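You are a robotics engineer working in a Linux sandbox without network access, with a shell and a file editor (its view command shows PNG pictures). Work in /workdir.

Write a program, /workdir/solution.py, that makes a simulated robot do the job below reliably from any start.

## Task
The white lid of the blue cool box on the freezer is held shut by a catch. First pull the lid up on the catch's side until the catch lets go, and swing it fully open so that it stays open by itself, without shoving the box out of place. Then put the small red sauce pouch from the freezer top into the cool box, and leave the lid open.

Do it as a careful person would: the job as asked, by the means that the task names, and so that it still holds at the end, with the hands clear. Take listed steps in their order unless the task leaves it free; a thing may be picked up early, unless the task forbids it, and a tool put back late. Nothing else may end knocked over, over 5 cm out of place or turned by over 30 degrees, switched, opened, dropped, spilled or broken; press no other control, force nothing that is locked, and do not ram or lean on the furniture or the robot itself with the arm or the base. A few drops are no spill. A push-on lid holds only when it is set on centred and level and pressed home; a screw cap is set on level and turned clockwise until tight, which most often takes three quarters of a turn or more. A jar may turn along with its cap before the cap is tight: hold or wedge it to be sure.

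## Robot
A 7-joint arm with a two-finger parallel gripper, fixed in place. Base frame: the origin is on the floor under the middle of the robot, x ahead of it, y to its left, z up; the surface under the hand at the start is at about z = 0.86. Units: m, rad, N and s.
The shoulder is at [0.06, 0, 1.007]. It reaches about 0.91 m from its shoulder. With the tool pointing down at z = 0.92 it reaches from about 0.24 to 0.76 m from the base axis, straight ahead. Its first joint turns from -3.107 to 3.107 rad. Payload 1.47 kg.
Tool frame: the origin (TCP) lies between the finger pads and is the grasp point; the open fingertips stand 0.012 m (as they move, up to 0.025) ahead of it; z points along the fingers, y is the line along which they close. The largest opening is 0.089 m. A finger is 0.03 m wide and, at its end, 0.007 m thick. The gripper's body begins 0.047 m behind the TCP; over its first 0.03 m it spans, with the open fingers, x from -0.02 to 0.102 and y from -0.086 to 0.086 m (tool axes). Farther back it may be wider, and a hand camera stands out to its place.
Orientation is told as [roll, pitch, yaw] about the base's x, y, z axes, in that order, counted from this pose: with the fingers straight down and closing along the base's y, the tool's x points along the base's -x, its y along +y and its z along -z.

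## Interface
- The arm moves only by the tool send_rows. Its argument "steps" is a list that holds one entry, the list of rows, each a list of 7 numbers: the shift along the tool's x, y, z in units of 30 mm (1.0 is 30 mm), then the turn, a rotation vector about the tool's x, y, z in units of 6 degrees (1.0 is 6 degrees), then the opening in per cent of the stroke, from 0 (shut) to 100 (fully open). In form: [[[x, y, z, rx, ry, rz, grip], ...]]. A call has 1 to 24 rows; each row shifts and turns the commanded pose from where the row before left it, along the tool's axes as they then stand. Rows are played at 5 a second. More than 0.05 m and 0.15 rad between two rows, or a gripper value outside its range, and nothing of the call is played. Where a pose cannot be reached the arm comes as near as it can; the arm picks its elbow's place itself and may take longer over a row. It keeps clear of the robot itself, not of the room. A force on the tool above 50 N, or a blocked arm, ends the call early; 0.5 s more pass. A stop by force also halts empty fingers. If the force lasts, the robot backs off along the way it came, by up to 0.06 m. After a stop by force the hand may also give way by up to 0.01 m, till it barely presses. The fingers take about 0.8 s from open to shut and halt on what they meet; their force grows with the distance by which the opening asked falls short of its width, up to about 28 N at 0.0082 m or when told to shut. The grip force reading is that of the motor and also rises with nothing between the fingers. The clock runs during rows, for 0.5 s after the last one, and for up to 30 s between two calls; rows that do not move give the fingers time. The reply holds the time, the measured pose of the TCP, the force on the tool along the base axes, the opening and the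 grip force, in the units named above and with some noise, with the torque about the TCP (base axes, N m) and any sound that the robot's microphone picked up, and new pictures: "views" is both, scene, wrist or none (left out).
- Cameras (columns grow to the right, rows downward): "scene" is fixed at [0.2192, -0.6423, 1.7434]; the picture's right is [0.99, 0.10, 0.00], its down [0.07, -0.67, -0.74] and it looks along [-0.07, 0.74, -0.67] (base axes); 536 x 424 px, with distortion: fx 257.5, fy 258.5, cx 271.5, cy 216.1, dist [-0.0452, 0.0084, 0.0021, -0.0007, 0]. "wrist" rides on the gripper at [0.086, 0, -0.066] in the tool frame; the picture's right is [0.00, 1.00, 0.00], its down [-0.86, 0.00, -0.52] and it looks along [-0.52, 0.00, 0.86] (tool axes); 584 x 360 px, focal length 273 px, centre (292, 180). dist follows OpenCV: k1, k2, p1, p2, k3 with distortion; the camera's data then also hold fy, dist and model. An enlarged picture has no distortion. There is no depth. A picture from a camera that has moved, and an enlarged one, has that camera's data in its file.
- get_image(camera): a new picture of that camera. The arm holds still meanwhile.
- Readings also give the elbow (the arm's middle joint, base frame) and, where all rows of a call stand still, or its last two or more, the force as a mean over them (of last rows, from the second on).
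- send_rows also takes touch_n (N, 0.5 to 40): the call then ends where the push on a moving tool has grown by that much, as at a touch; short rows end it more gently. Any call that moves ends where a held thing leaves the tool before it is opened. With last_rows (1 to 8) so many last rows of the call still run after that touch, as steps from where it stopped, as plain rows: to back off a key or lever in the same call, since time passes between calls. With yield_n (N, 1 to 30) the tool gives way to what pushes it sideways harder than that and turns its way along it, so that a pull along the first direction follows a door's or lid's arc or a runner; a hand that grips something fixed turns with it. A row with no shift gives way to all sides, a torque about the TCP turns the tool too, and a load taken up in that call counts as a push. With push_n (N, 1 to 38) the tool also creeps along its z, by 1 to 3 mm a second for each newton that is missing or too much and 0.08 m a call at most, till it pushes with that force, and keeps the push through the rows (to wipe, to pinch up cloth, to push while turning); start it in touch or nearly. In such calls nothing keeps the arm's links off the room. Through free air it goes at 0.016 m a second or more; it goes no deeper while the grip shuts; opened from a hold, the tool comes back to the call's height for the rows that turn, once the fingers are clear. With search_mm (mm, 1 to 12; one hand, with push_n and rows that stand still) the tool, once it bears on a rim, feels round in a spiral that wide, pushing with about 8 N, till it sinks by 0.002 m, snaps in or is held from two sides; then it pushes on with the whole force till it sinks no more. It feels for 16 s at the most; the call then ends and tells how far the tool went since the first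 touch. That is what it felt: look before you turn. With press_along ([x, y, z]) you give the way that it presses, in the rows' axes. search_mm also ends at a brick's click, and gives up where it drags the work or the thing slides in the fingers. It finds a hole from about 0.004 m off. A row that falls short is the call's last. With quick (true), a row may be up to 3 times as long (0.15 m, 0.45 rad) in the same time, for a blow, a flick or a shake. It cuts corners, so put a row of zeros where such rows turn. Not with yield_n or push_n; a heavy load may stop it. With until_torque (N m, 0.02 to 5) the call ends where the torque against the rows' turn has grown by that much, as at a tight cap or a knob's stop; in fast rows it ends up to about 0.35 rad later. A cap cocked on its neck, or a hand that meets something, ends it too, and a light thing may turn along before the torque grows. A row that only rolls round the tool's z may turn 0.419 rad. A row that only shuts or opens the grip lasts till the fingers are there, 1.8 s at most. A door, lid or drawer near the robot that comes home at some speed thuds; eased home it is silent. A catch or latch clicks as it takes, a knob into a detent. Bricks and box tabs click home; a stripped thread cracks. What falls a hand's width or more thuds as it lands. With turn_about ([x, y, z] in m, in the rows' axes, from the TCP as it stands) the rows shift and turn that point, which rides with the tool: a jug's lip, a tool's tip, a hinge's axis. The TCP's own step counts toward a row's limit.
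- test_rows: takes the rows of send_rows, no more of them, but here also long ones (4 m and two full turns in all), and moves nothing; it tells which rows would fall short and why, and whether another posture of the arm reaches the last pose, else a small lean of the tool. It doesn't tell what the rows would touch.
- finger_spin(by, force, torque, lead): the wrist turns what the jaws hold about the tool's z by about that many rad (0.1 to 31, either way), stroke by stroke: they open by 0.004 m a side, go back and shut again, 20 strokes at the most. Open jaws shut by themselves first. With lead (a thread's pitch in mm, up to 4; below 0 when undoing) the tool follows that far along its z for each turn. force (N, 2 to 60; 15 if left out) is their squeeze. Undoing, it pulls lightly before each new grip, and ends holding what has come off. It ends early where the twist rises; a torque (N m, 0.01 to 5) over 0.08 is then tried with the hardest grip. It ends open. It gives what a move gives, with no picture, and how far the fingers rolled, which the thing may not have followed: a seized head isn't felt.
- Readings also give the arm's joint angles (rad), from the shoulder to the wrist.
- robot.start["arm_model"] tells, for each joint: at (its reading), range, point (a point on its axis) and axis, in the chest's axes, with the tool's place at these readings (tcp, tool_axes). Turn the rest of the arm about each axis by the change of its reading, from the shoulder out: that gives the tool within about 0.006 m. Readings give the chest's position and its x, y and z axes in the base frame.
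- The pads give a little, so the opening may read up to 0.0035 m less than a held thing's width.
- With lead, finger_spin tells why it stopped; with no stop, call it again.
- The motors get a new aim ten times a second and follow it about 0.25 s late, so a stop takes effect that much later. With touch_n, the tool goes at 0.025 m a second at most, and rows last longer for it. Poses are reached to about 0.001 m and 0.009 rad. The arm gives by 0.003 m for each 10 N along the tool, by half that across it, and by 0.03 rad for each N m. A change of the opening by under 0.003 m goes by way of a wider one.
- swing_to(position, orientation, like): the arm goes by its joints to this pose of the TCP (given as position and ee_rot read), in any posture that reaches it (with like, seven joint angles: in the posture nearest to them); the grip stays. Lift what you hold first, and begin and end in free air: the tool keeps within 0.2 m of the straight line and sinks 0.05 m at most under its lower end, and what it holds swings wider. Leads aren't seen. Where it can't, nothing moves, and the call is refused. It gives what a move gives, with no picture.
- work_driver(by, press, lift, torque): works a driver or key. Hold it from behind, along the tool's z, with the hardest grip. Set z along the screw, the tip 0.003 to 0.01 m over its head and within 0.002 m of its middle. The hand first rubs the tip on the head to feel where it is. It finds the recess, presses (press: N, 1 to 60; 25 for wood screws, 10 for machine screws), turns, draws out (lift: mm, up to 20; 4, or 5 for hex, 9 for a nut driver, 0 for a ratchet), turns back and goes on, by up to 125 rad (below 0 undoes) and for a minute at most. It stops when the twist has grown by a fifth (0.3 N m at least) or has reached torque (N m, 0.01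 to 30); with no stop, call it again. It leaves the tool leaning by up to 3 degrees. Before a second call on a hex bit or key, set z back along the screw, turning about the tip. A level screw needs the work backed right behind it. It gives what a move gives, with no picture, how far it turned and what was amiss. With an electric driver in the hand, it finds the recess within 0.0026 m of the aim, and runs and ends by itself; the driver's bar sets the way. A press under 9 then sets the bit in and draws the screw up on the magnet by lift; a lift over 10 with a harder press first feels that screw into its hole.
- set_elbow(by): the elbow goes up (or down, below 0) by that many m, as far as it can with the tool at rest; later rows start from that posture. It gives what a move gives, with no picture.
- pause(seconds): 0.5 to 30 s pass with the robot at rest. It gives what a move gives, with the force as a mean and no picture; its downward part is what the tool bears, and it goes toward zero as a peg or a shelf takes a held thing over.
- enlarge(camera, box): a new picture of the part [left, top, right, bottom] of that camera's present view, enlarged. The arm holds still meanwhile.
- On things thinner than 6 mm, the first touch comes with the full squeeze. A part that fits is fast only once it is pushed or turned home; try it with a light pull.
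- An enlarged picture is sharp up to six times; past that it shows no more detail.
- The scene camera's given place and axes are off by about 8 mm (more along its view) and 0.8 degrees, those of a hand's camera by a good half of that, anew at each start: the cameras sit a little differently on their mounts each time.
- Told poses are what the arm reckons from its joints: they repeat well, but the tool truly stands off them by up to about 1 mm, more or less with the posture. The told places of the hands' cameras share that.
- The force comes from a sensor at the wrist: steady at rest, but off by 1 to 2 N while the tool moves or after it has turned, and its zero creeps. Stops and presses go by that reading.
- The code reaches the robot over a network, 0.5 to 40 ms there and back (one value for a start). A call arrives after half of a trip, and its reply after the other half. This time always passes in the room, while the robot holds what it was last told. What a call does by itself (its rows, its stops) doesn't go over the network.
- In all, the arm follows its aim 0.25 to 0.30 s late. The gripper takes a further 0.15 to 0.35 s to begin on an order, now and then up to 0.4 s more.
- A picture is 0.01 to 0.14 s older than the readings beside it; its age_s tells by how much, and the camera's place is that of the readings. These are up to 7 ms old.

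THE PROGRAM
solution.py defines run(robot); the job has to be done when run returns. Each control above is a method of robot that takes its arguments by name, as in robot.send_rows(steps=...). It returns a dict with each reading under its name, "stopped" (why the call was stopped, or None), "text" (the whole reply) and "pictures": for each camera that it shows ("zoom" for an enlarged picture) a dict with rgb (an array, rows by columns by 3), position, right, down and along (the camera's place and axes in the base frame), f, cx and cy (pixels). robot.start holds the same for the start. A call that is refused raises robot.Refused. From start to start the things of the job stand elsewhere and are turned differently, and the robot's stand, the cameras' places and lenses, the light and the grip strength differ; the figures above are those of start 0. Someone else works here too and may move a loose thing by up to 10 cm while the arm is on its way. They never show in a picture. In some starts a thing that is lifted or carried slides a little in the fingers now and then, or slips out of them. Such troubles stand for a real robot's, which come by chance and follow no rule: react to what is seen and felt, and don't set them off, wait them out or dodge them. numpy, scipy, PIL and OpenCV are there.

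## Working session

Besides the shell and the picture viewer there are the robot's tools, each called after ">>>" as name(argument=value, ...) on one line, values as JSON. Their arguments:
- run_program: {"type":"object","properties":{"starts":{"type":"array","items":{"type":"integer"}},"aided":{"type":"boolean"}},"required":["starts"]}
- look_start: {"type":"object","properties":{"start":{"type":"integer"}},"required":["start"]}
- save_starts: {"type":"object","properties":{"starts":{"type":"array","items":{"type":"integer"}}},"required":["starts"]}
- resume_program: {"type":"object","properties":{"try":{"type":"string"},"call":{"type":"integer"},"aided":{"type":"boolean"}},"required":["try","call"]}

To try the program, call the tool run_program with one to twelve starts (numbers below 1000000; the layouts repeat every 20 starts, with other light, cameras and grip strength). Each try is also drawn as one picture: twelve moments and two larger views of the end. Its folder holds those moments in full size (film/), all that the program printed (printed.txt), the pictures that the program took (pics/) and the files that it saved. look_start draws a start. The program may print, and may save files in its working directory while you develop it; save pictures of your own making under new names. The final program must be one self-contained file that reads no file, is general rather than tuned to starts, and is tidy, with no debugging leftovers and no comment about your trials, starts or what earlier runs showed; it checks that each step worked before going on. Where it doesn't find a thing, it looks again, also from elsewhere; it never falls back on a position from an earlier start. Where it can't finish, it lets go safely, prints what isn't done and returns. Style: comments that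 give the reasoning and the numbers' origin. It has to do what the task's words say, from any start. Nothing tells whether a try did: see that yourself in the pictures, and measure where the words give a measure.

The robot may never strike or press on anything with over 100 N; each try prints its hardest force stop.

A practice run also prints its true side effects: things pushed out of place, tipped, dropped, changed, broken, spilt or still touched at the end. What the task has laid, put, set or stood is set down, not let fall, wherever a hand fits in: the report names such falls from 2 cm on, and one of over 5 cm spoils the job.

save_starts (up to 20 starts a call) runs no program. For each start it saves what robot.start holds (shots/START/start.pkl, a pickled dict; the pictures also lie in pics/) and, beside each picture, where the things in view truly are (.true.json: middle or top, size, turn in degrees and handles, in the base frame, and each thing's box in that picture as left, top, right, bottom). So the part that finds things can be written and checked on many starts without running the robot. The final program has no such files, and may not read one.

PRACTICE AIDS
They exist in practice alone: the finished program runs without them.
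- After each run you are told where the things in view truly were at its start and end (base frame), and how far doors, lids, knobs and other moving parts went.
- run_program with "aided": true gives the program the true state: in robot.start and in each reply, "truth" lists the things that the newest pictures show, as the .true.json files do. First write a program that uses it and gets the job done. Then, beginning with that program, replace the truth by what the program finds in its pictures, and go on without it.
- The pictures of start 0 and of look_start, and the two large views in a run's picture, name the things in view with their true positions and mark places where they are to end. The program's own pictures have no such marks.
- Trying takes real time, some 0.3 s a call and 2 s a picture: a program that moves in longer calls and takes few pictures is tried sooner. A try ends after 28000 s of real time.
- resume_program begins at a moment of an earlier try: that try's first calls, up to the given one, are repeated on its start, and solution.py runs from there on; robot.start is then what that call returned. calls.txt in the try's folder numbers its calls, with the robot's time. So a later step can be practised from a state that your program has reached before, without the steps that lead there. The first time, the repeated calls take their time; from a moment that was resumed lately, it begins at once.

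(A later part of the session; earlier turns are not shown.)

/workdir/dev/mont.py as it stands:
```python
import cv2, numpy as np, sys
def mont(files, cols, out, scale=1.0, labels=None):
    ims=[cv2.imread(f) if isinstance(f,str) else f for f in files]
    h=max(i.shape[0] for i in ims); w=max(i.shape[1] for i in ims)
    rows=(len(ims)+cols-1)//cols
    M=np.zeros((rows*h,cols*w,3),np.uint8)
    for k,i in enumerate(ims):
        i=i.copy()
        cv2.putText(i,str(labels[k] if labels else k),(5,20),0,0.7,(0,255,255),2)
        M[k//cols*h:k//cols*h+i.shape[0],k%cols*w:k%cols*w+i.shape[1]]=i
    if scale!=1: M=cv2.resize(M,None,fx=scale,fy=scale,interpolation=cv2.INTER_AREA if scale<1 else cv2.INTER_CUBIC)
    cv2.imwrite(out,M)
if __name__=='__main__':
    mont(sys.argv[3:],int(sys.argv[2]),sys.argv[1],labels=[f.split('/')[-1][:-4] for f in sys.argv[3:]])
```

View /workdir/dev/sc_a.png

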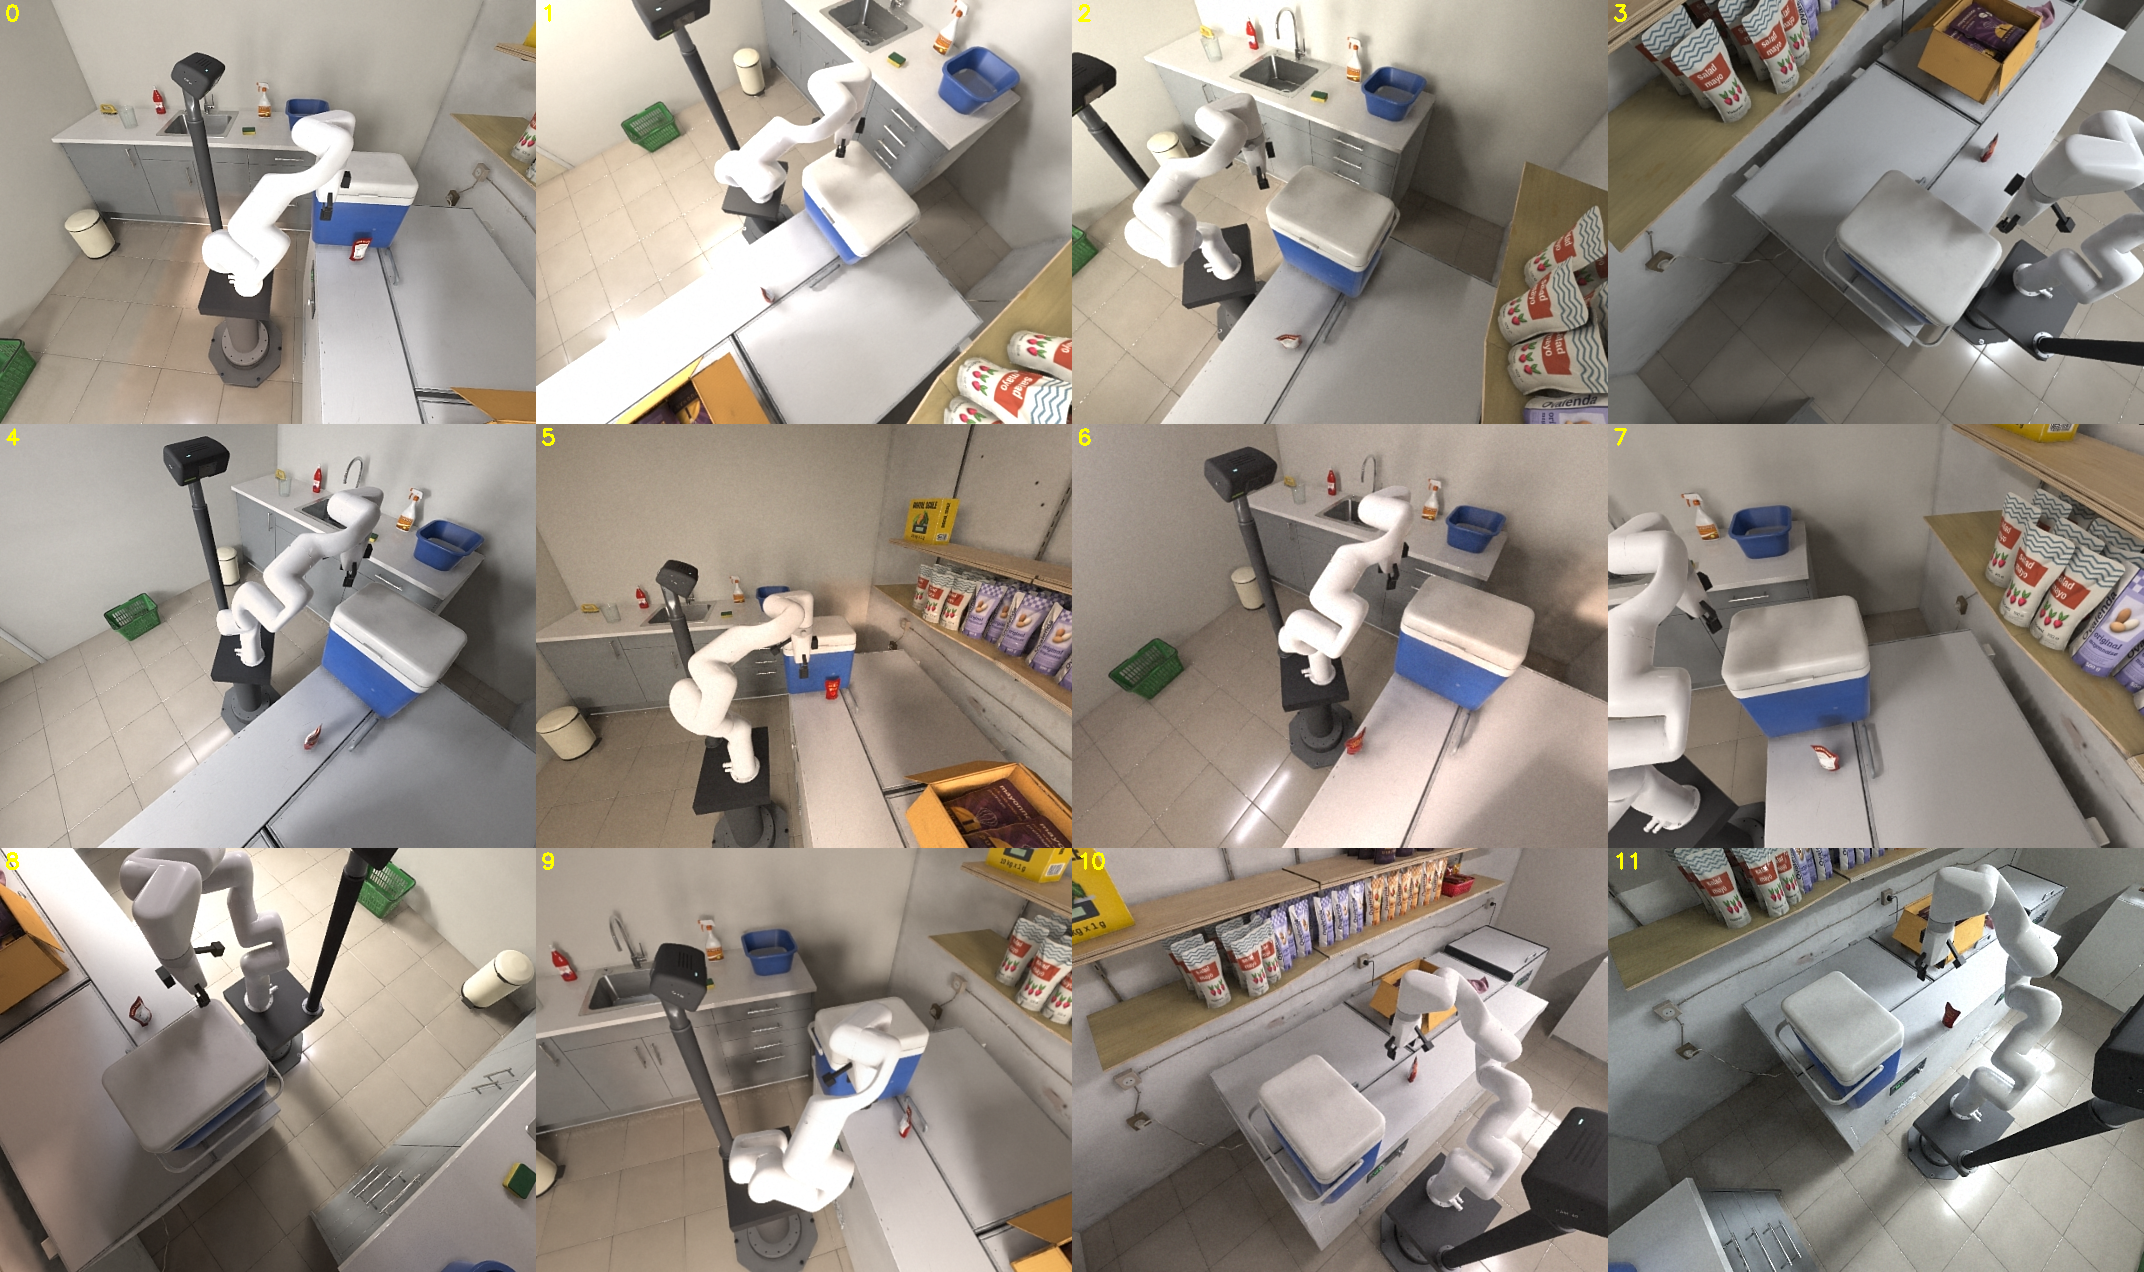

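View /workdir/dev/sc_b.png

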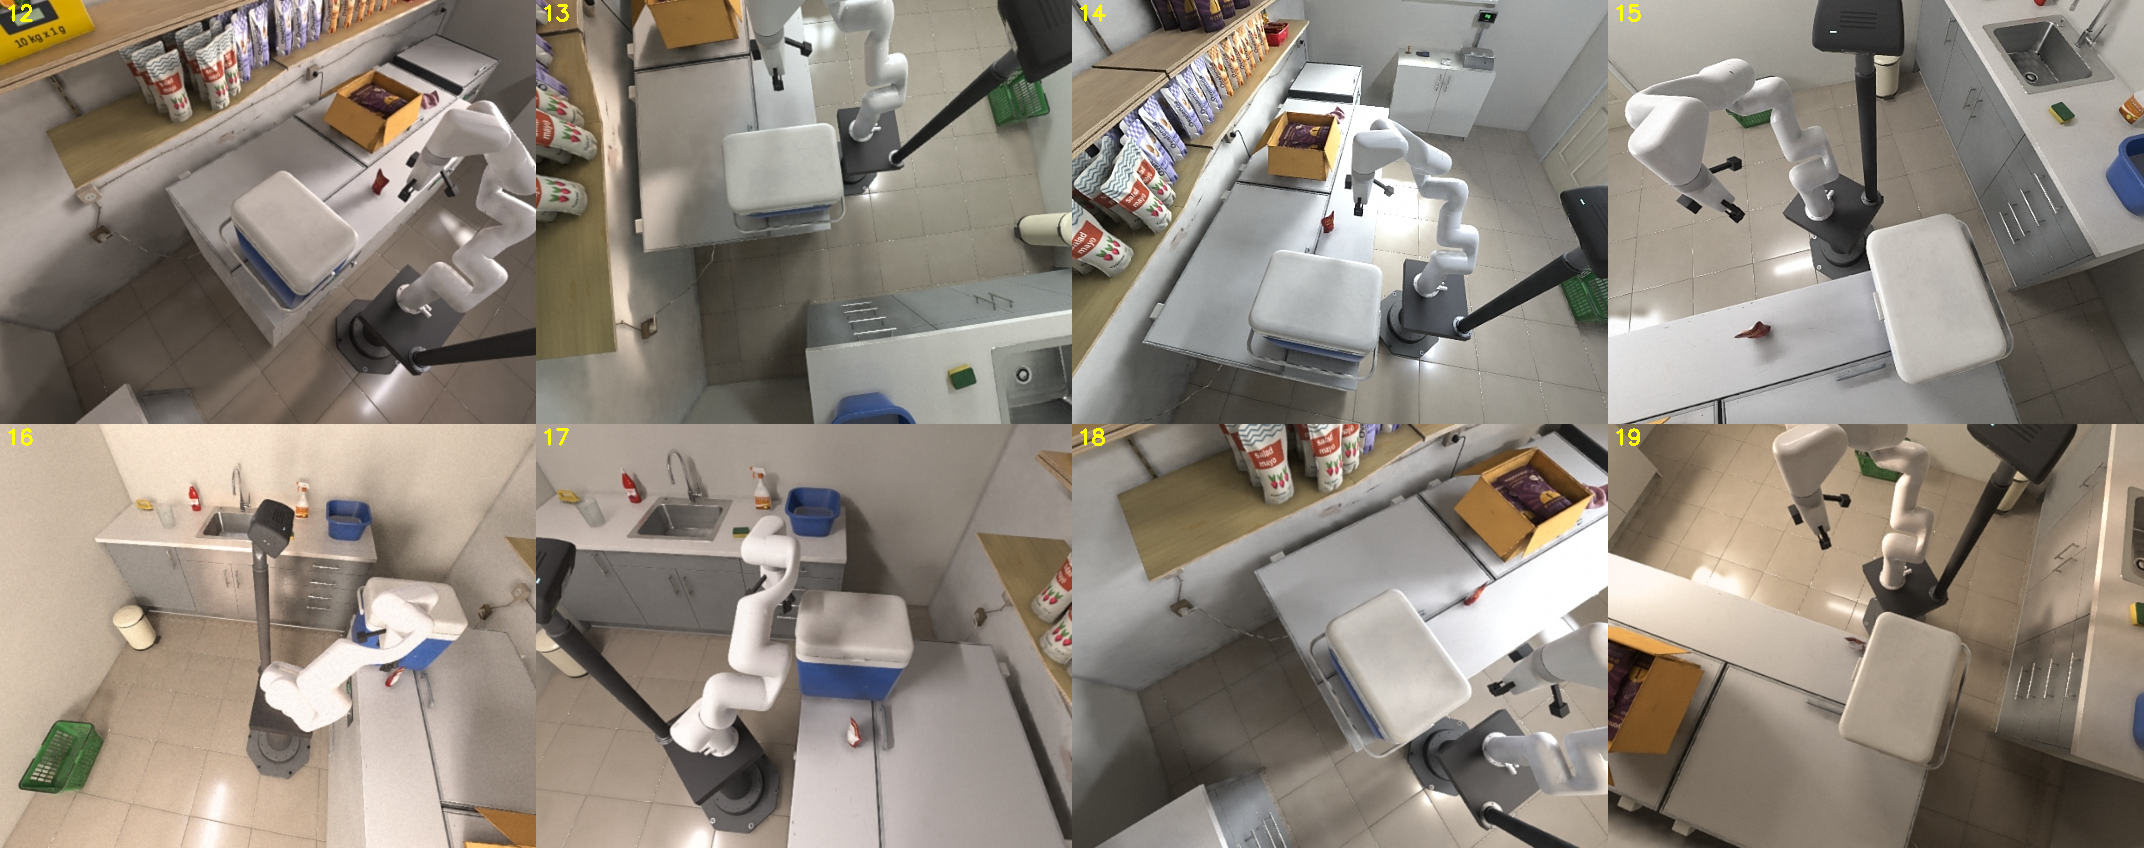

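View /workdir/dev/wr_a.png

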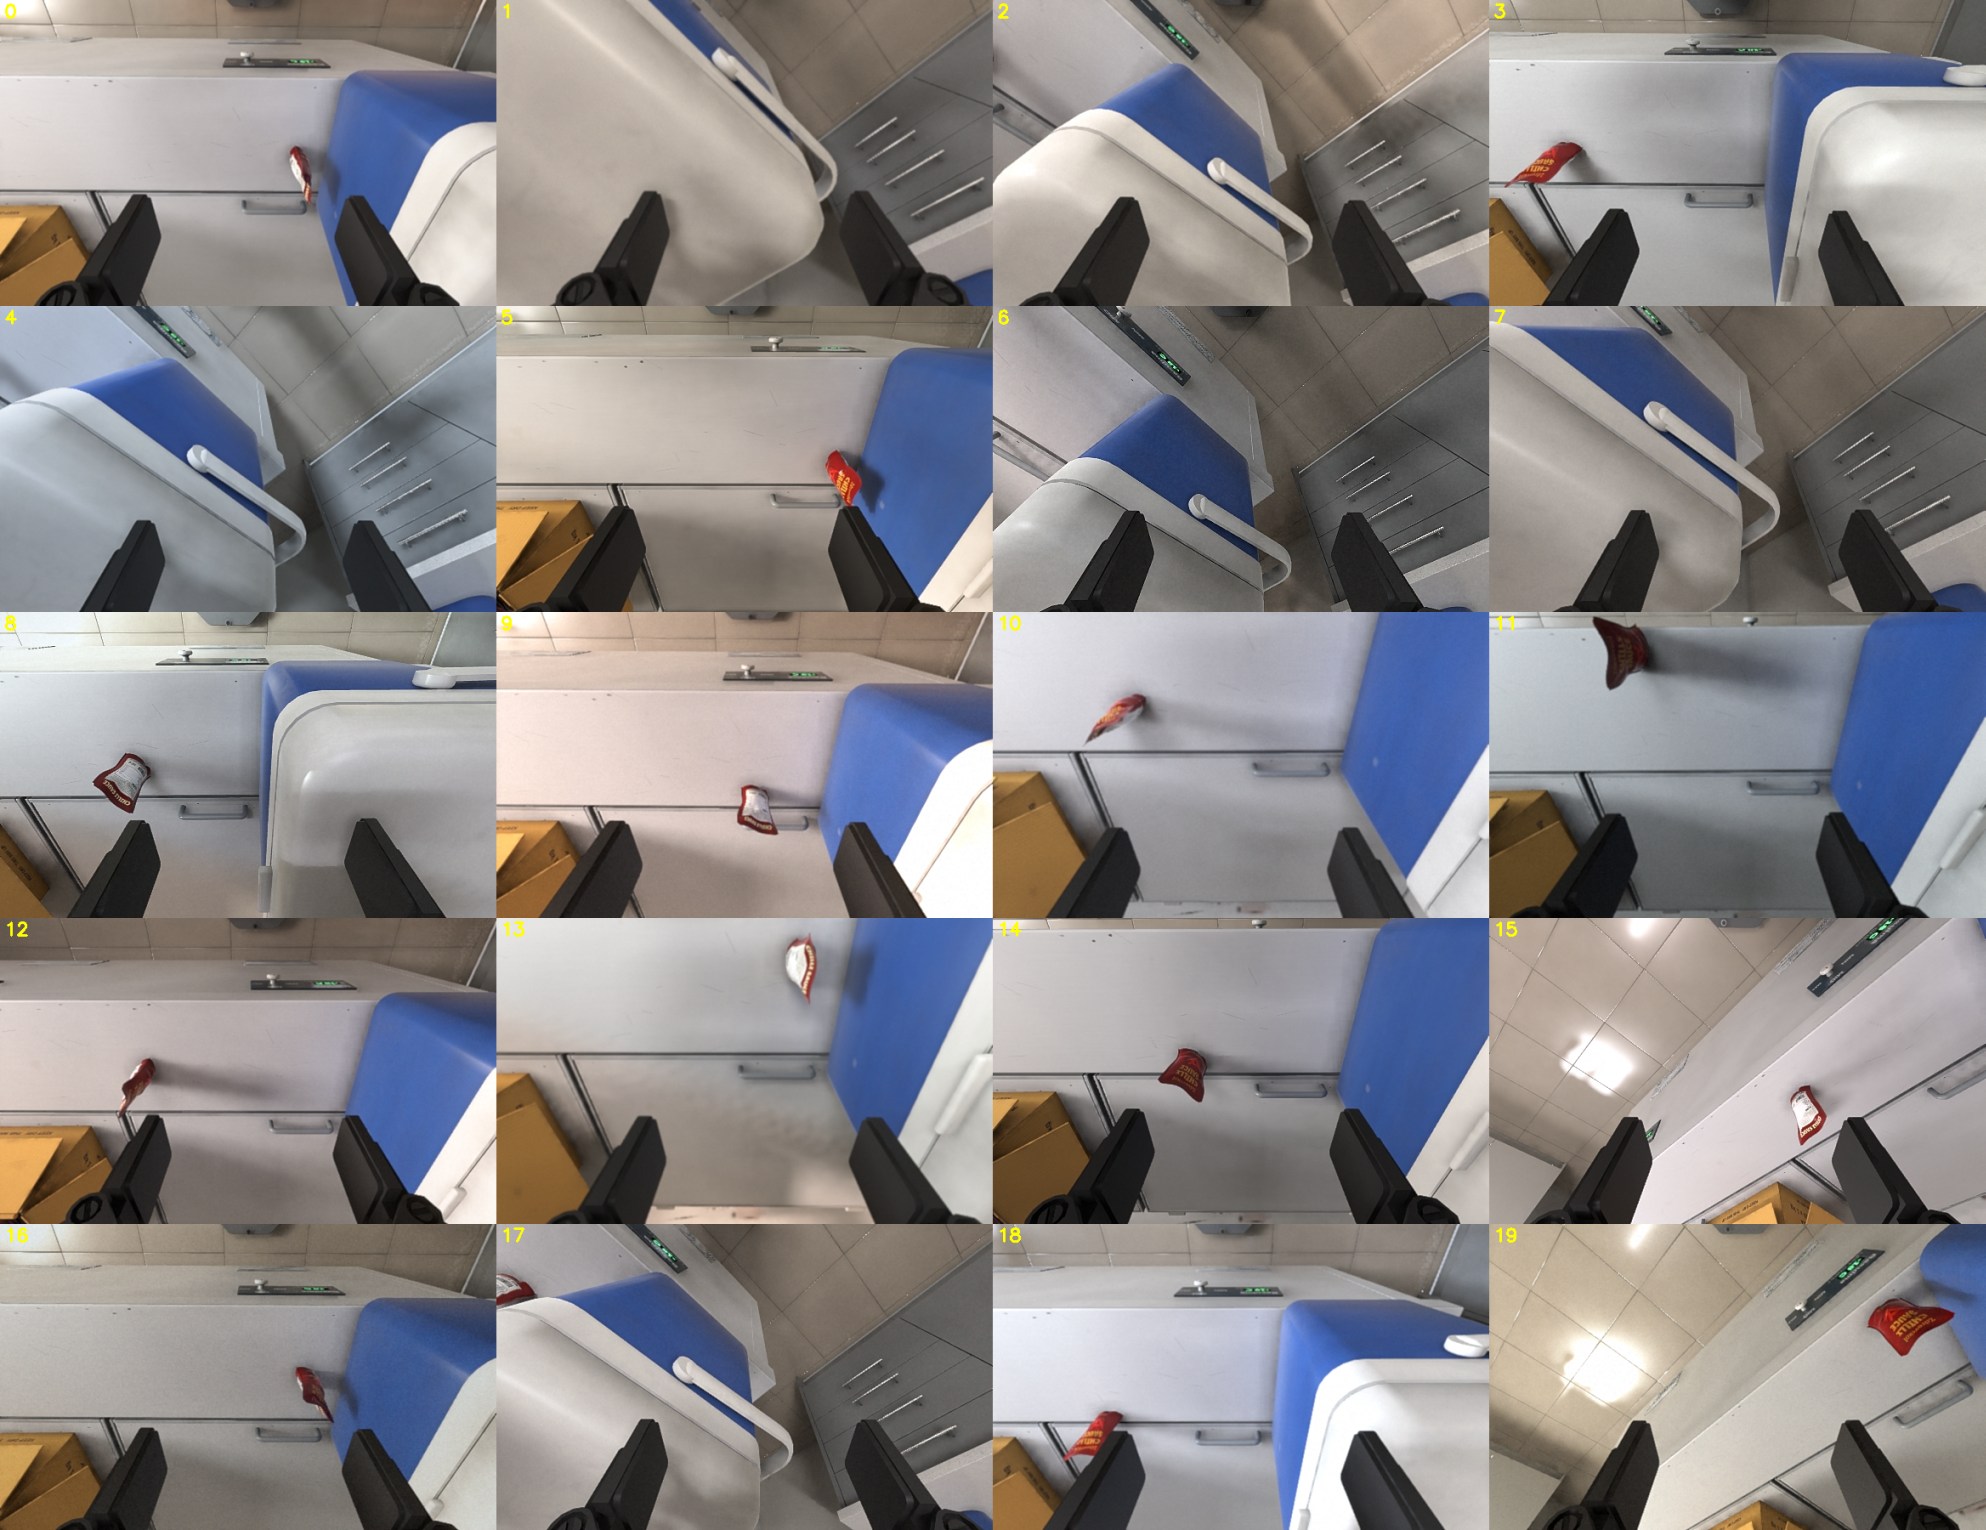

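```bash
cd /workdir; cat > dev/base.py <<'E'
import numpy as np, cv2, pickle
from scipy.spatial.transform import Rotation as Rot
R_DOWN=np.diag([-1.,1.,-1.])
np.set_printoptions(precision=4,suppress=True,linewidth=160)
def unit(v):
    v=np.asarray(v,float); return v/np.linalg.norm(v)
def frame(z,x):
    z=unit(z); x=unit(np.asarray(x,float)-z*np.dot(z,x)); return np.column_stack([x,np.cross(z,x),z])
def rot(axis,a): return Rot.from_rotvec(unit(axis)*a).as_matrix()
class Arm:
    def __init__(s,robot):
        s.robot=robot; s.grip=100.; s.take(robot.start); s.grip=min(100,s.r['finger_gap']/0.00089)
    def take(s,r):
        s.r=r; s.p=np.array(r['position']); s.R=Rot.from_euler('xyz',r['ee_rot']).as_matrix()@R_DOWN
        return r
    def rows(s,way,step=0.04,turn=0.13):
        p,R=s.p,s.R; out=[]
        for q,Q in way:
            q=np.asarray(q,float)
            w=Rot.from_matrix(R.T@Q).as_rotvec()
            n=max(1,int(np.ceil(max(np.linalg.norm(q-p)/step,np.linalg.norm(w)/turn))))
            d=(q-p)/n; dR=Rot.from_rotvec(w/n).as_matrix()
            for i in range(n):
                out.append([*map(float,R.T@d/0.03),*map(float,w/n/np.radians(6)),float(s.grip)]); R=R@dR
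            p=q
        return out
    def go(s,way,step=0.04,turn=0.13,views='none',**kw):
        rows=s.rows(way,step,turn)
        for i in range(0,len(rows),24):
            k=dict(kw)
            if views!='none' and i+24>=len(rows): k['views']=views
            r=s.take(s.robot.send_rows(steps=[rows[i:i+24]],**k))
            if r['stopped']: break
        s.show(way[-1]); return r
    def fingers(s,g,n=1,**kw):
        s.grip=g
        r=s.take(s.robot.send_rows(steps=[[[0,0,0,0,0,0,g]]*n],**kw)); s.show(); return r
    def show(s,t=None):
        r=s.r
        e='' if t is None else ' err %s %.3f'%(s.p-t[0],np.linalg.norm(Rot.from_matrix(s.R.T@t[1]).as_rotvec()))
        print('t',r['time'],'p',s.p,'F',r['ft_force'],'M',r['moment'],'gap',r['finger_gap'],r['grasp_force'],'q',r['joint angles'],e,'STOP '+str(r['stopped']) if r['stopped'] else '', [ (k,v) for k,v in r.items() if 'sound' in k or 'heard' in k])
def box_truth(r):
    for t in r['truth']['things'] if isinstance(r['truth'],dict) else r['truth']:
        if t['name']=='cool box': return np.array(t['centre']),np.radians(t['yaw'])
E
cat dev/base.py > solution.py; cat >> solution.py <<'E'
def run(robot):
    a=Arm(robot)
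    print(robot.start['truth'])
    c,yaw=box_truth(robot.start)
    B=rot([0,0,1],yaw); o=np.array([c[0],c[1],0])
    W=lambda *v:o+B@np.array(v,float)
    pics={}
    def snap(n,r): pics[n]=r['pictures']
    # tool tilted toward the box, camera on the robot's side
    R1=B@frame([0.3,1,-0.6],[-1,0,0])
    r=a.go([(W(-0.05,-0.33,1.28),R1)],views='both'); print(r['text']); print(r.keys()); snap('a',r)
    R2=B@frame([0,1,0],[-1,0,0])
    r=a.go([(W(0,-0.25,1.157),R2)],views='both'); snap('b',r)
    r=a.go([(W(0,-0.18,1.157),R2)],views='both'); snap('c',r)
    r=a.go([(W(0.04,-0.18,1.10),R2)],views='both'); snap('d',r)
    r=a.go([(W(0.04,-0.18,1.22),R2)],views='both'); snap('e',r)
    r=robot.enlarge(camera='scene',box=[290,140,424,246]); snap('z',r); print(r['text'])
    print(robot.test_rows(steps=[a.rows([(W(0,0.2,1.6),R2)],0.2)]))
    pickle.dump(pics,open('pics.pkl','wb'))
E
```

```text
(no output)
```

>>> run_program(starts=[0], aided=true)

```text
start 0: the program ran to its end; ended at 7 s after 7 calls; force stops 0; side effects: none; picture: runs/003_start0/film.png
truly, at the start (base frame, m): cool box lid middle [0.506, 0.277, 1.187], turned to -0.0 degrees (shut 0.0, open 105.0); small chilli sauce pouch middle [0.522, 0.095, 0.92], turned -163.0 degrees; cool box middle [0.508, 0.278, 1.005], turned 0.0 degrees
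truly, at the end (base frame, m): cool box lid middle [0.506, 0.277, 1.187], turned to -0.0 degrees (shut 0.0, open 105.0); small chilli sauce pouch middle [0.522, 0.095, 0.92], turned -163.0 degrees; cool box middle [0.508, 0.278, 1.005], turned 0.0 degrees; cool box handle middle [0.504, 0.413, 1.085], turned to -96.0 degrees (shut -96.0, open 96.0)
truly, parts that move: cool box lid turns from 0 (shut) to 105 (open) degrees: -0 at the start, -0 to -0 on the way, -0 at the end; cool box handle turns from -96 (shut) to 96 (open) degrees: -96 at the start, -96 to -96 on the way, -96 at the end
e_rot: [1.045, -0.129, -0.217]
ft_force: [-0.8, -3.0, 0.1]
moment: [0.18, -0.07, 0.0]
finger_gap: 0.0888
grasp_force: 0.0
joint angles: [1.627, -1.424, -0.742, 1.667, -0.489, 1.562, -2.32]
elbow: [0.111, -0.2819, 1.088]
joints allow a turn about the tool's z of: [6.283, -1.047]
chest position: [0.0002, -0.0001, 1.0069]
chest axes: [[1.0, 0.0, 0.0], [0.0, 1.0, 0.0], [0.0, 0.0, 1.0]]
dict_keys(['stopped', 'text', 'time', 'position', 'ee_rot', 'ft_force', 'moment', 'finger_gap', 'grasp_force', 'joint angles', 'elbow', "joints allow a turn about the tool's z of", 'chest position', 'chest axes', 'truth', 'pictures'])
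t 3.9 p [0.5075 0.0288 1.1568] F [-1.5, -4.8, -0.6] M [0.05, -0.04, -0.21] gap 0.0888 0.1 q [1.67, -1.817, -1.131, 2.002, -0.288, 1.166, -2.595]  err [-0.0005  0.0008 -0.0002] 0.004  []
t 4.8 p [0.5089 0.097  1.1572] F [-1.4, -4.8, -0.5] M [0.05, -0.03, -0.23] gap 0.0888 0.0 q [1.742, -1.792, -1.161, 2.11, -0.325, 0.988, -2.578]  err [ 0.0009 -0.001   0.0002] 0.005  []
t 5.9 p [0.5473 0.0983 1.0988] F [-1.7, -5.0, -0.3] M [0.03, -0.03, -0.26] gap 0.0888 0.0 q [1.794, -1.836, -1.265, 2.019, -0.374, 1.016, -2.686]  err [-0.0007  0.0003 -0.0012] 0.004  []
t 7.2 p [0.5482 0.0977 1.2215] F [-1.7, -5.2, -0.6] M [0.04, -0.03, -0.24] gap 0.0888 0.0 q [1.902, -1.653, -1.068, 1.876, -0.272, 1.019, -2.536]  err [ 0.0002 -0.0003  0.0015] 0.006  []
3.90 times; it has an f, cx and cy of its own
{'stopped': None, 'text': 'would fall short: row 3 (row 3: joint 1 at its end (1 is at the shoulder); short by 0.09 m and 0.0 rad; no clear posture reaches the last pose from here)', 'would fall short': 'row 3 (row 3: joint 1 at its end (1 is at the shoulder); short by 0.09 m and 0.0 rad; no clear posture reaches the last pose from here)', 'truth': [{'name': 'cool box lid', 'centre': [0.506, 0.277, 1.187], 'handles': [[0.506, 0.141, 1.157]], 'moves': 'turns', 'axis': [-1.0, 0.0, -0.01], 'pivot': [0.506, 0.408, 1.151], 'now': -0.0, 'shut_open': [0.0, 105.0]}, {'name': 'small chilli sauce pouch', 'centre': [0.522, 0.095, 0.92], 'size': [0.083, 0.039, 0.12], 'yaw': -163.0, 'tilt': 0, 'foot_top_z': [0.86, 0.98]}, {'name': 'cool box', 'centre': [0.508, 0.278, 1.005], 'size': [0.37, 0.256, 0.288], 'yaw': 0.0, 'tilt': 1, 'foot_top_z': [0.86, 1.151]}, {'name': 'cool box handle', 'centre': [0.504, 0.413, 1.085], 'handles': [[0.507, 0.462, 1.08]], 'moves': 'turns', 'axis': [1.0, 0.0, 0.01], 'pivot': [0.507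, 0.278, 1.099], 'now': -96.0, 'shut_open': [-96.0, 96.0]}], 'pictures': {}}
```

```bash
cd /workdir; ls runs/003_start0 runs/003_start0/pics; cat runs/003_start0/calls.txt | cut -c1-200; python3 dev/mont.py dev/m.png 3 runs/003_start0/pics/*wrist.png runs/003_start0/pics/*zoom*.png; head -c 2500 runs/003_start0/printed.txt | tail -c 1400
```

```text
runs/003_start0:
calls.txt
film
film.png
pics
pics.pkl
printed.txt
solution.py

runs/003_start0/pics:
000_scene.json
000_scene.png
000_wrist.json
000_wrist.png
001_scene.json
001_scene.png
001_wrist.json
001_wrist.png
002_scene.json
002_scene.png
002_wrist.json
002_wrist.png
003_scene.json
003_scene.png
003_wrist.json
003_wrist.png
004_scene.json
004_scene.png
004_wrist.json
004_wrist.png
005_scene.json
005_scene.png
005_wrist.json
005_wrist.png
006_zoom.json
006_zoom.png
1 2.3 s send_rows
2 3.9 s send_rows
3 4.8 s send_rows
4 5.9 s send_rows
5 7.2 s send_rows
6 7.2 s enlarge
7 7.2 s test_rows
0.0], [0.0, 0.0, 1.0]]
dict_keys(['stopped', 'text', 'time', 'position', 'ee_rot', 'ft_force', 'moment', 'finger_gap', 'grasp_force', 'joint angles', 'elbow', "joints allow a turn about the tool's z of", 'chest position', 'chest axes', 'truth', 'pictures'])
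t 3.9 p [0.5075 0.0288 1.1568] F [-1.5, -4.8, -0.6] M [0.05, -0.04, -0.21] gap 0.0888 0.1 q [1.67, -1.817, -1.131, 2.002, -0.288, 1.166, -2.595]  err [-0.0005  0.0008 -0.0002] 0.004  []
t 4.8 p [0.5089 0.097  1.1572] F [-1.4, -4.8, -0.5] M [0.05, -0.03, -0.23] gap 0.0888 0.0 q [1.742, -1.792, -1.161, 2.11, -0.325, 0.988, -2.578]  err [ 0.0009 -0.001   0.0002] 0.005  []
t 5.9 p [0.5473 0.0983 1.0988] F [-1.7, -5.0, -0.3] M [0.03, -0.03, -0.26] gap 0.0888 0.0 q [1.794, -1.836, -1.265, 2.019, -0.374, 1.016, -2.686]  err [-0.0007  0.0003 -0.0012] 0.004  []
t 7.2 p [0.5482 0.0977 1.2215] F [-1.7, -5.2, -0.6] M [0.04, -0.03, -0.24] gap 0.0888 0.0 q [1.902, -1.653, -1.068, 1.876, -0.272, 1.019, -2.536]  err [ 0.0002 -0.0003  0.0015] 0.006  []
3.90 times; it has an f, cx and cy of its own
{'stopped': None, 'text': 'would fall short: row 3 (row 3: joint 1 at its end (1 is at the shoulder); short by 0.09 m and 0.0 rad; no clear posture reaches the last pose from here)', 'would fall short': 'row 3 (row 3: joint 1 at its end (1 is at the shoulder); short by 0.09 m and 0.0 rad; no clear posture reaches the last pose from here)', 'truth':
```

View /workdir/dev/m.png

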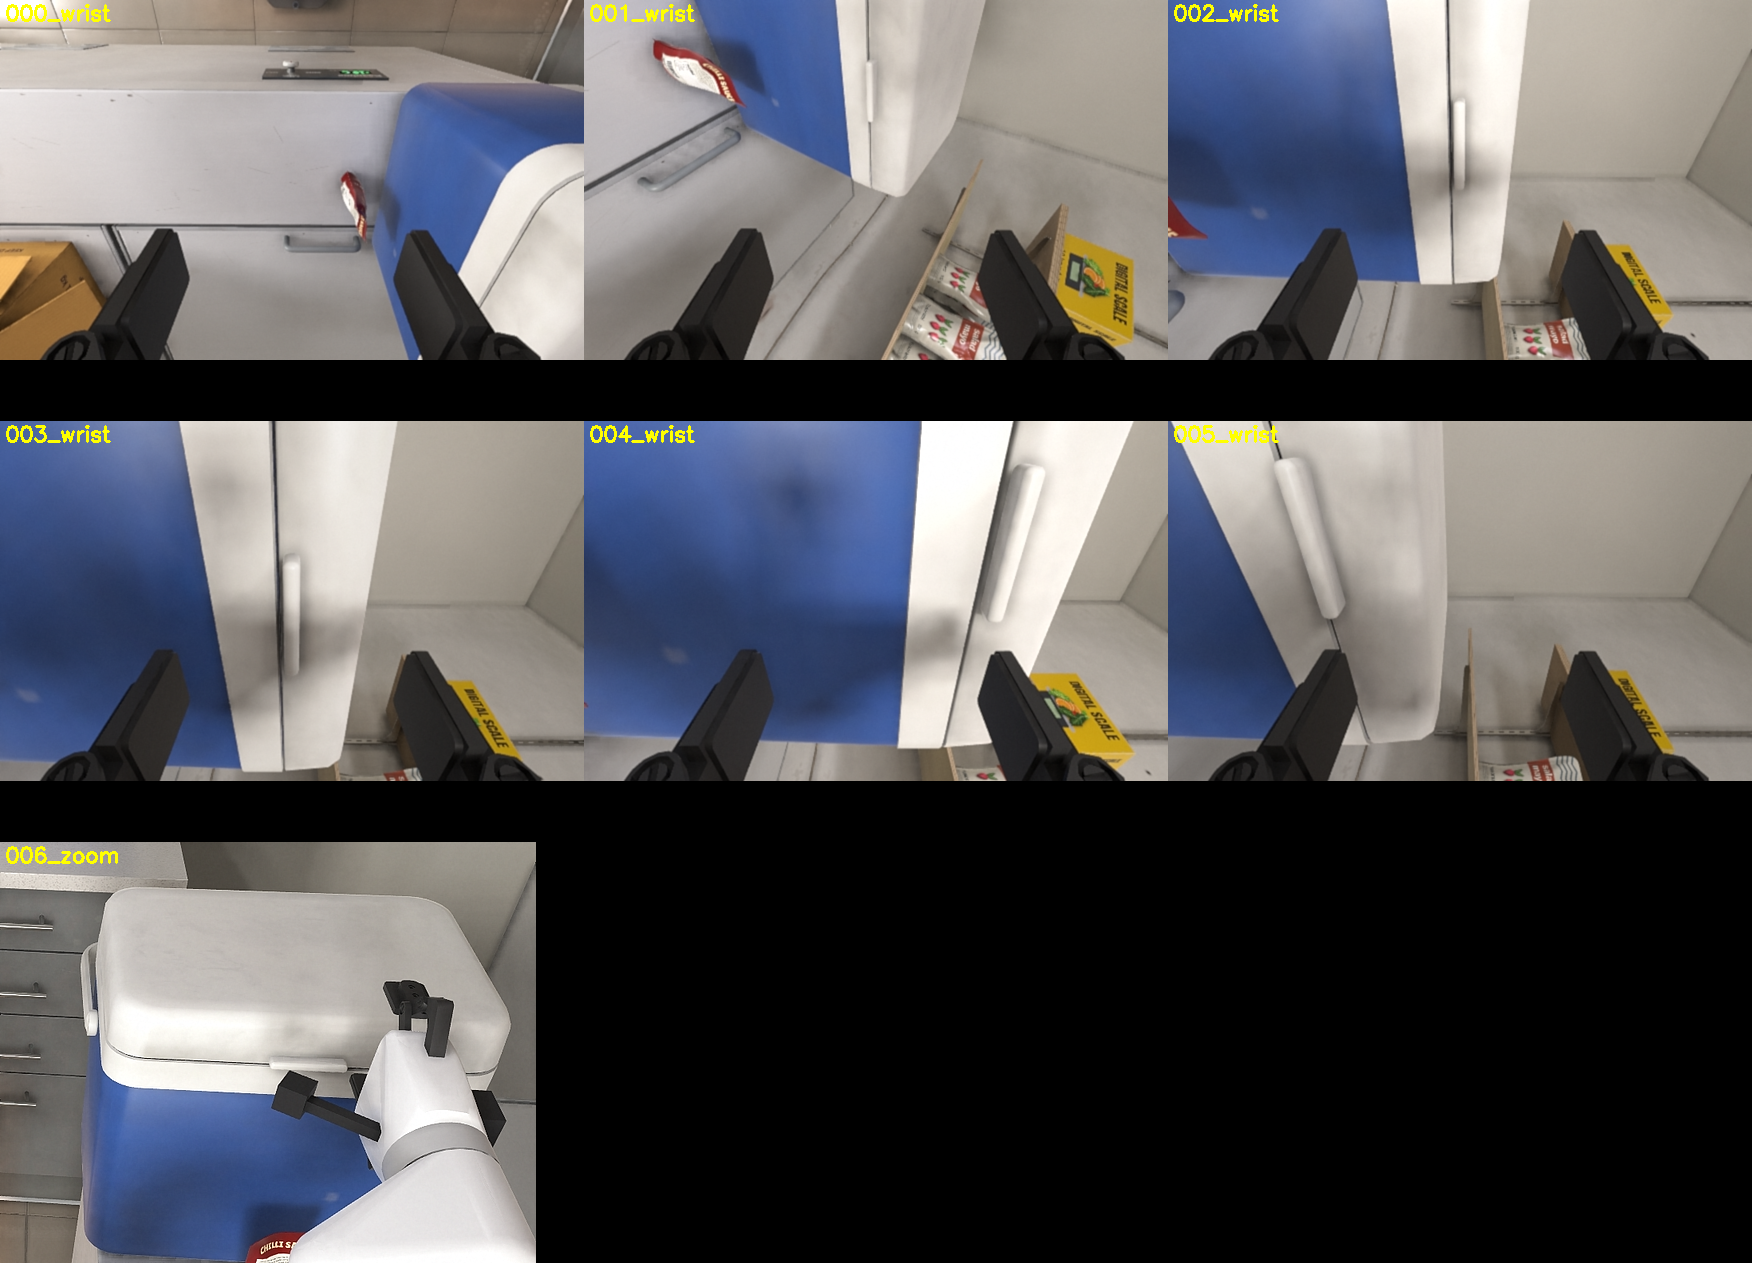

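```bash
cd /workdir; cat > dev/geo.py <<'E'
import numpy as np, cv2, json
np.set_printoptions(precision=4,suppress=True,linewidth=160)
def load(f):
    c=json.load(open(f.replace('.png','.json')))
    for k in ('position','right','down','along'): c[k]=np.array(c[k])
    c['rgb']=cv2.imread(f)[:,:,::-1].copy(); return c
def ray(c,u,v):
    d=c['along']+c['right']*(u-c['cx'])/c['f']+c['down']*(v-c['cy'])/c.get('fy',c['f']); return d/np.linalg.norm(d)
def tri(obs):
    A=np.zeros((3,3));b=np.zeros(3)
    for c,u,v in obs:
        d=ray(c,u,v);M=np.eye(3)-np.outer(d,d);A+=M;b+=M@c['position']
    p=np.linalg.solve(A,b)
    return p,[round(float(np.linalg.norm(np.cross(ray(c,u,v),p-c['position']))),4) for c,u,v in obs]
def crop(f,box,s):
    im=cv2.imread(f)[box[1]:box[3],box[0]:box[2]]
    im=cv2.resize(im,None,fx=s,fy=s,interpolation=cv2.INTER_CUBIC)
    for x in range((box[0]+9)//10*10,box[2],10):
        X=int((x-box[0]+.5)*s); cv2.line(im,(X,0),(X,6),(0,0,255))
        if x%20==0: cv2.putText(im,str(x),(X-12,18),0,.4,(0,0,255))
    for y in range((box[1]+9)//10*10,box[3],10):
        Y=int((y-box[1]+.5)*s); cv2.line(im,(0,Y),(6,Y),(0,0,255))
        if y%20==0: cv2.putText(im,str(y),(8,Y+4),0,.4,(0,0,255))
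    return im
E
python3 -c "
import sys; sys.path.insert(0,'dev')
from geo import *; from mont import mont
d='runs/003_start0/pics/'
mont([crop(d+'003_wrist.png',(240,110,340,280),5),crop(d+'004_wrist.png',(370,35,470,205),5),crop(d+'005_wrist.png',(90,30,190,205),5)],3,'dev/m.png')
"
```

```text
(no output)
```

View /workdir/dev/m.png

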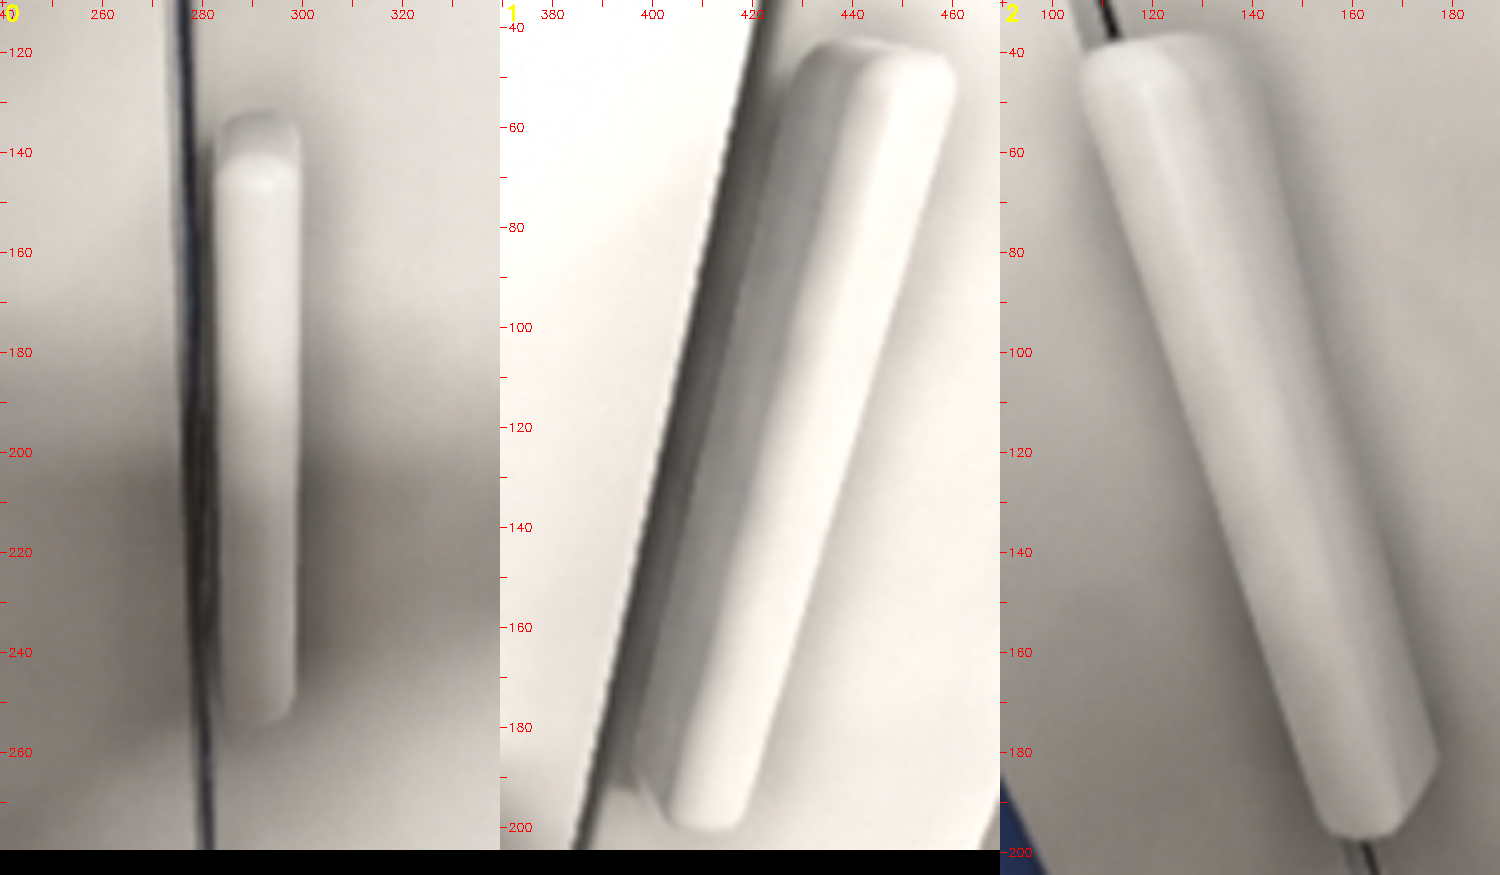

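```bash
cd /workdir; python3 -c "
import sys; sys.path.insert(0,'dev')
from geo import *
d='runs/003_start0/pics/'
C={i:load(d+'00%d_wrist.png'%i) for i in range(6)}
print('near end',tri([(C[3],291.5,143),(C[4],451,46),(C[5],116,41)]))
print('far end',tri([(C[3],291,253),(C[4],411,200),(C[5],161,197)]))
def line_yz(obs,x=0.506):
    A=[];b=[]
    for c,p,q in obs:
        n=np.cross(ray(c,*p),ray(c,*q)); n/=np.linalg.norm(n)
        A.append(n[1:]);b.append(n@c['position']-n[0]*x)
    A=np.array(A);b=np.array(b); s=np.linalg.lstsq(A,b,rcond=None)[0]; return s,A@s-b
print('seam',line_yz([(C[3],(276.5,110),(281,280)),(C[4],(421,42),(386,204)),(C[5],(109,31),(164,204))]))
print('tab root under',line_yz([(C[3],(283,140),(284,250)),(C[4],(427,52),(396,188))]))
print('tab root over',line_yz([(C[3],(299.5,140),(298.5,250)),(C[5],(140,44),(177,180))]))
obs=[]
for i in (1,2,3,4,5):
    im=C[i]['rgb'].astype(float); b=(im[...,2]-im[...,0])/(im.sum(2)+30)>0.12
    pts=[]
    rows={1:(20,150),2:(20,250),3:(20,220),4:(20,220),5:(40,220)}[i]
    for v in range(*rows):
        xs=np.nonzero(b[v])[0]
        if len(xs): pts.append((xs.max()+.5,v))
    pts=np.array(pts); k=np.polyfit(pts[:,1],pts[:,0],1)
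    obs.append((C[i],(np.polyval(k,rows[0]),rows[0]),(np.polyval(k,rows[1]),rows[1])))
for x in (0.4,0.506,0.6): print('blue edge',x,line_yz(obs,x))
"
```

```text
near end (array([0.4703, 0.143 , 1.1567]), [0.0005, 0.0002, 0.0004])
far end (array([0.538 , 0.1417, 1.1567]), [0.0004, 0.0003, 0.0003])
seam (array([0.1533, 1.1498]), array([-0.0002,  0.0001,  0.0001]))
tab root under (array([0.1512, 1.1523]), array([0., 0.]))
tab root over (array([0.1533, 1.1606]), array([-0., -0.]))
blue edge 0.4 (array([0.1504, 1.1137]), array([-0.0009, -0.0005, -0.    ,  0.0004,  0.0011]))
blue edge 0.506 (array([0.1507, 1.114 ]), array([-0.0015, -0.0007,  0.0007,  0.0002,  0.0013]))
blue edge 0.6 (array([0.1509, 1.1143]), array([-0.002 , -0.001 ,  0.0014,  0.0001,  0.0014]))
```

```bash
cd /workdir; cat >> dev/base.py <<'E'
def lid_now(r):
    for t in r.get('truth',[]):
        if t['name']=='cool box lid': return t['now']
def thing(r,name):
    for t in r.get('truth',[]):
        if name in t['name'] and (name!='cool box' or t['name']==name): return t
E
cat dev/base.py > solution.py; cat >> solution.py <<'E'
def run(robot):
    a=Arm(robot)
    c,yaw=box_truth(robot.start)
    B=rot([0,0,1],yaw); o=np.array([c[0],c[1],0])
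    W=lambda *v:o+B@np.array(v,float)
    R2=B@frame([0,1,0],[-1,0,0])
    a.go([(W(-0.05,-0.33,1.28),B@frame([0.3,1,-0.6],[-1,0,0])),(W(0,-0.25,1.157),R2)])
    a.grip=30
    r=a.go([(W(-0.002,-0.17,1.1565),R2)],views='wrist')
    r=a.go([(W(-0.002,-0.14,1.1565),R2)],touch_n=2,step=0.003); print(r['text'])
    a.go([(a.p-R2[:,2]*0.003,R2)])
    a.fingers(0,2,views='wrist')
    piv=W(0,0.130,1.151); ax=B@[-1,0,0]
    p0,R0=a.p,a.R
    for th in [0.5,1,1.5,2,2.5,3,4,5,7,10,15,20,25,30]:
        Q=rot(ax,np.radians(th))
        r=a.go([(piv+Q@(p0-piv),Q@R0)],step=0.01,views='scene' if th in(2,5,30) else 'none')
        print(th,lid_now(r),[l for l in r['text'].split('\n') if l.split(':')[0] not in ('time','position','ee_rot','ft_force','moment','finger_gap','grasp_force','joint angles','elbow','chest position','chest axes') and not l.startswith('joints allow')])
        if r['stopped']: break
    r=robot.get_image(camera='wrist')
    a.fingers(40,2)
    r=a.go([(a.p-a.R[:,2]*0.06,a.R)],views='both'); print(r['text'],r['truth'])
    r=robot.pause(seconds=2);print(r['text'])
    r=robot.get_image(camera='scene');print(r['truth'])
E
```

```text
(no output)
```

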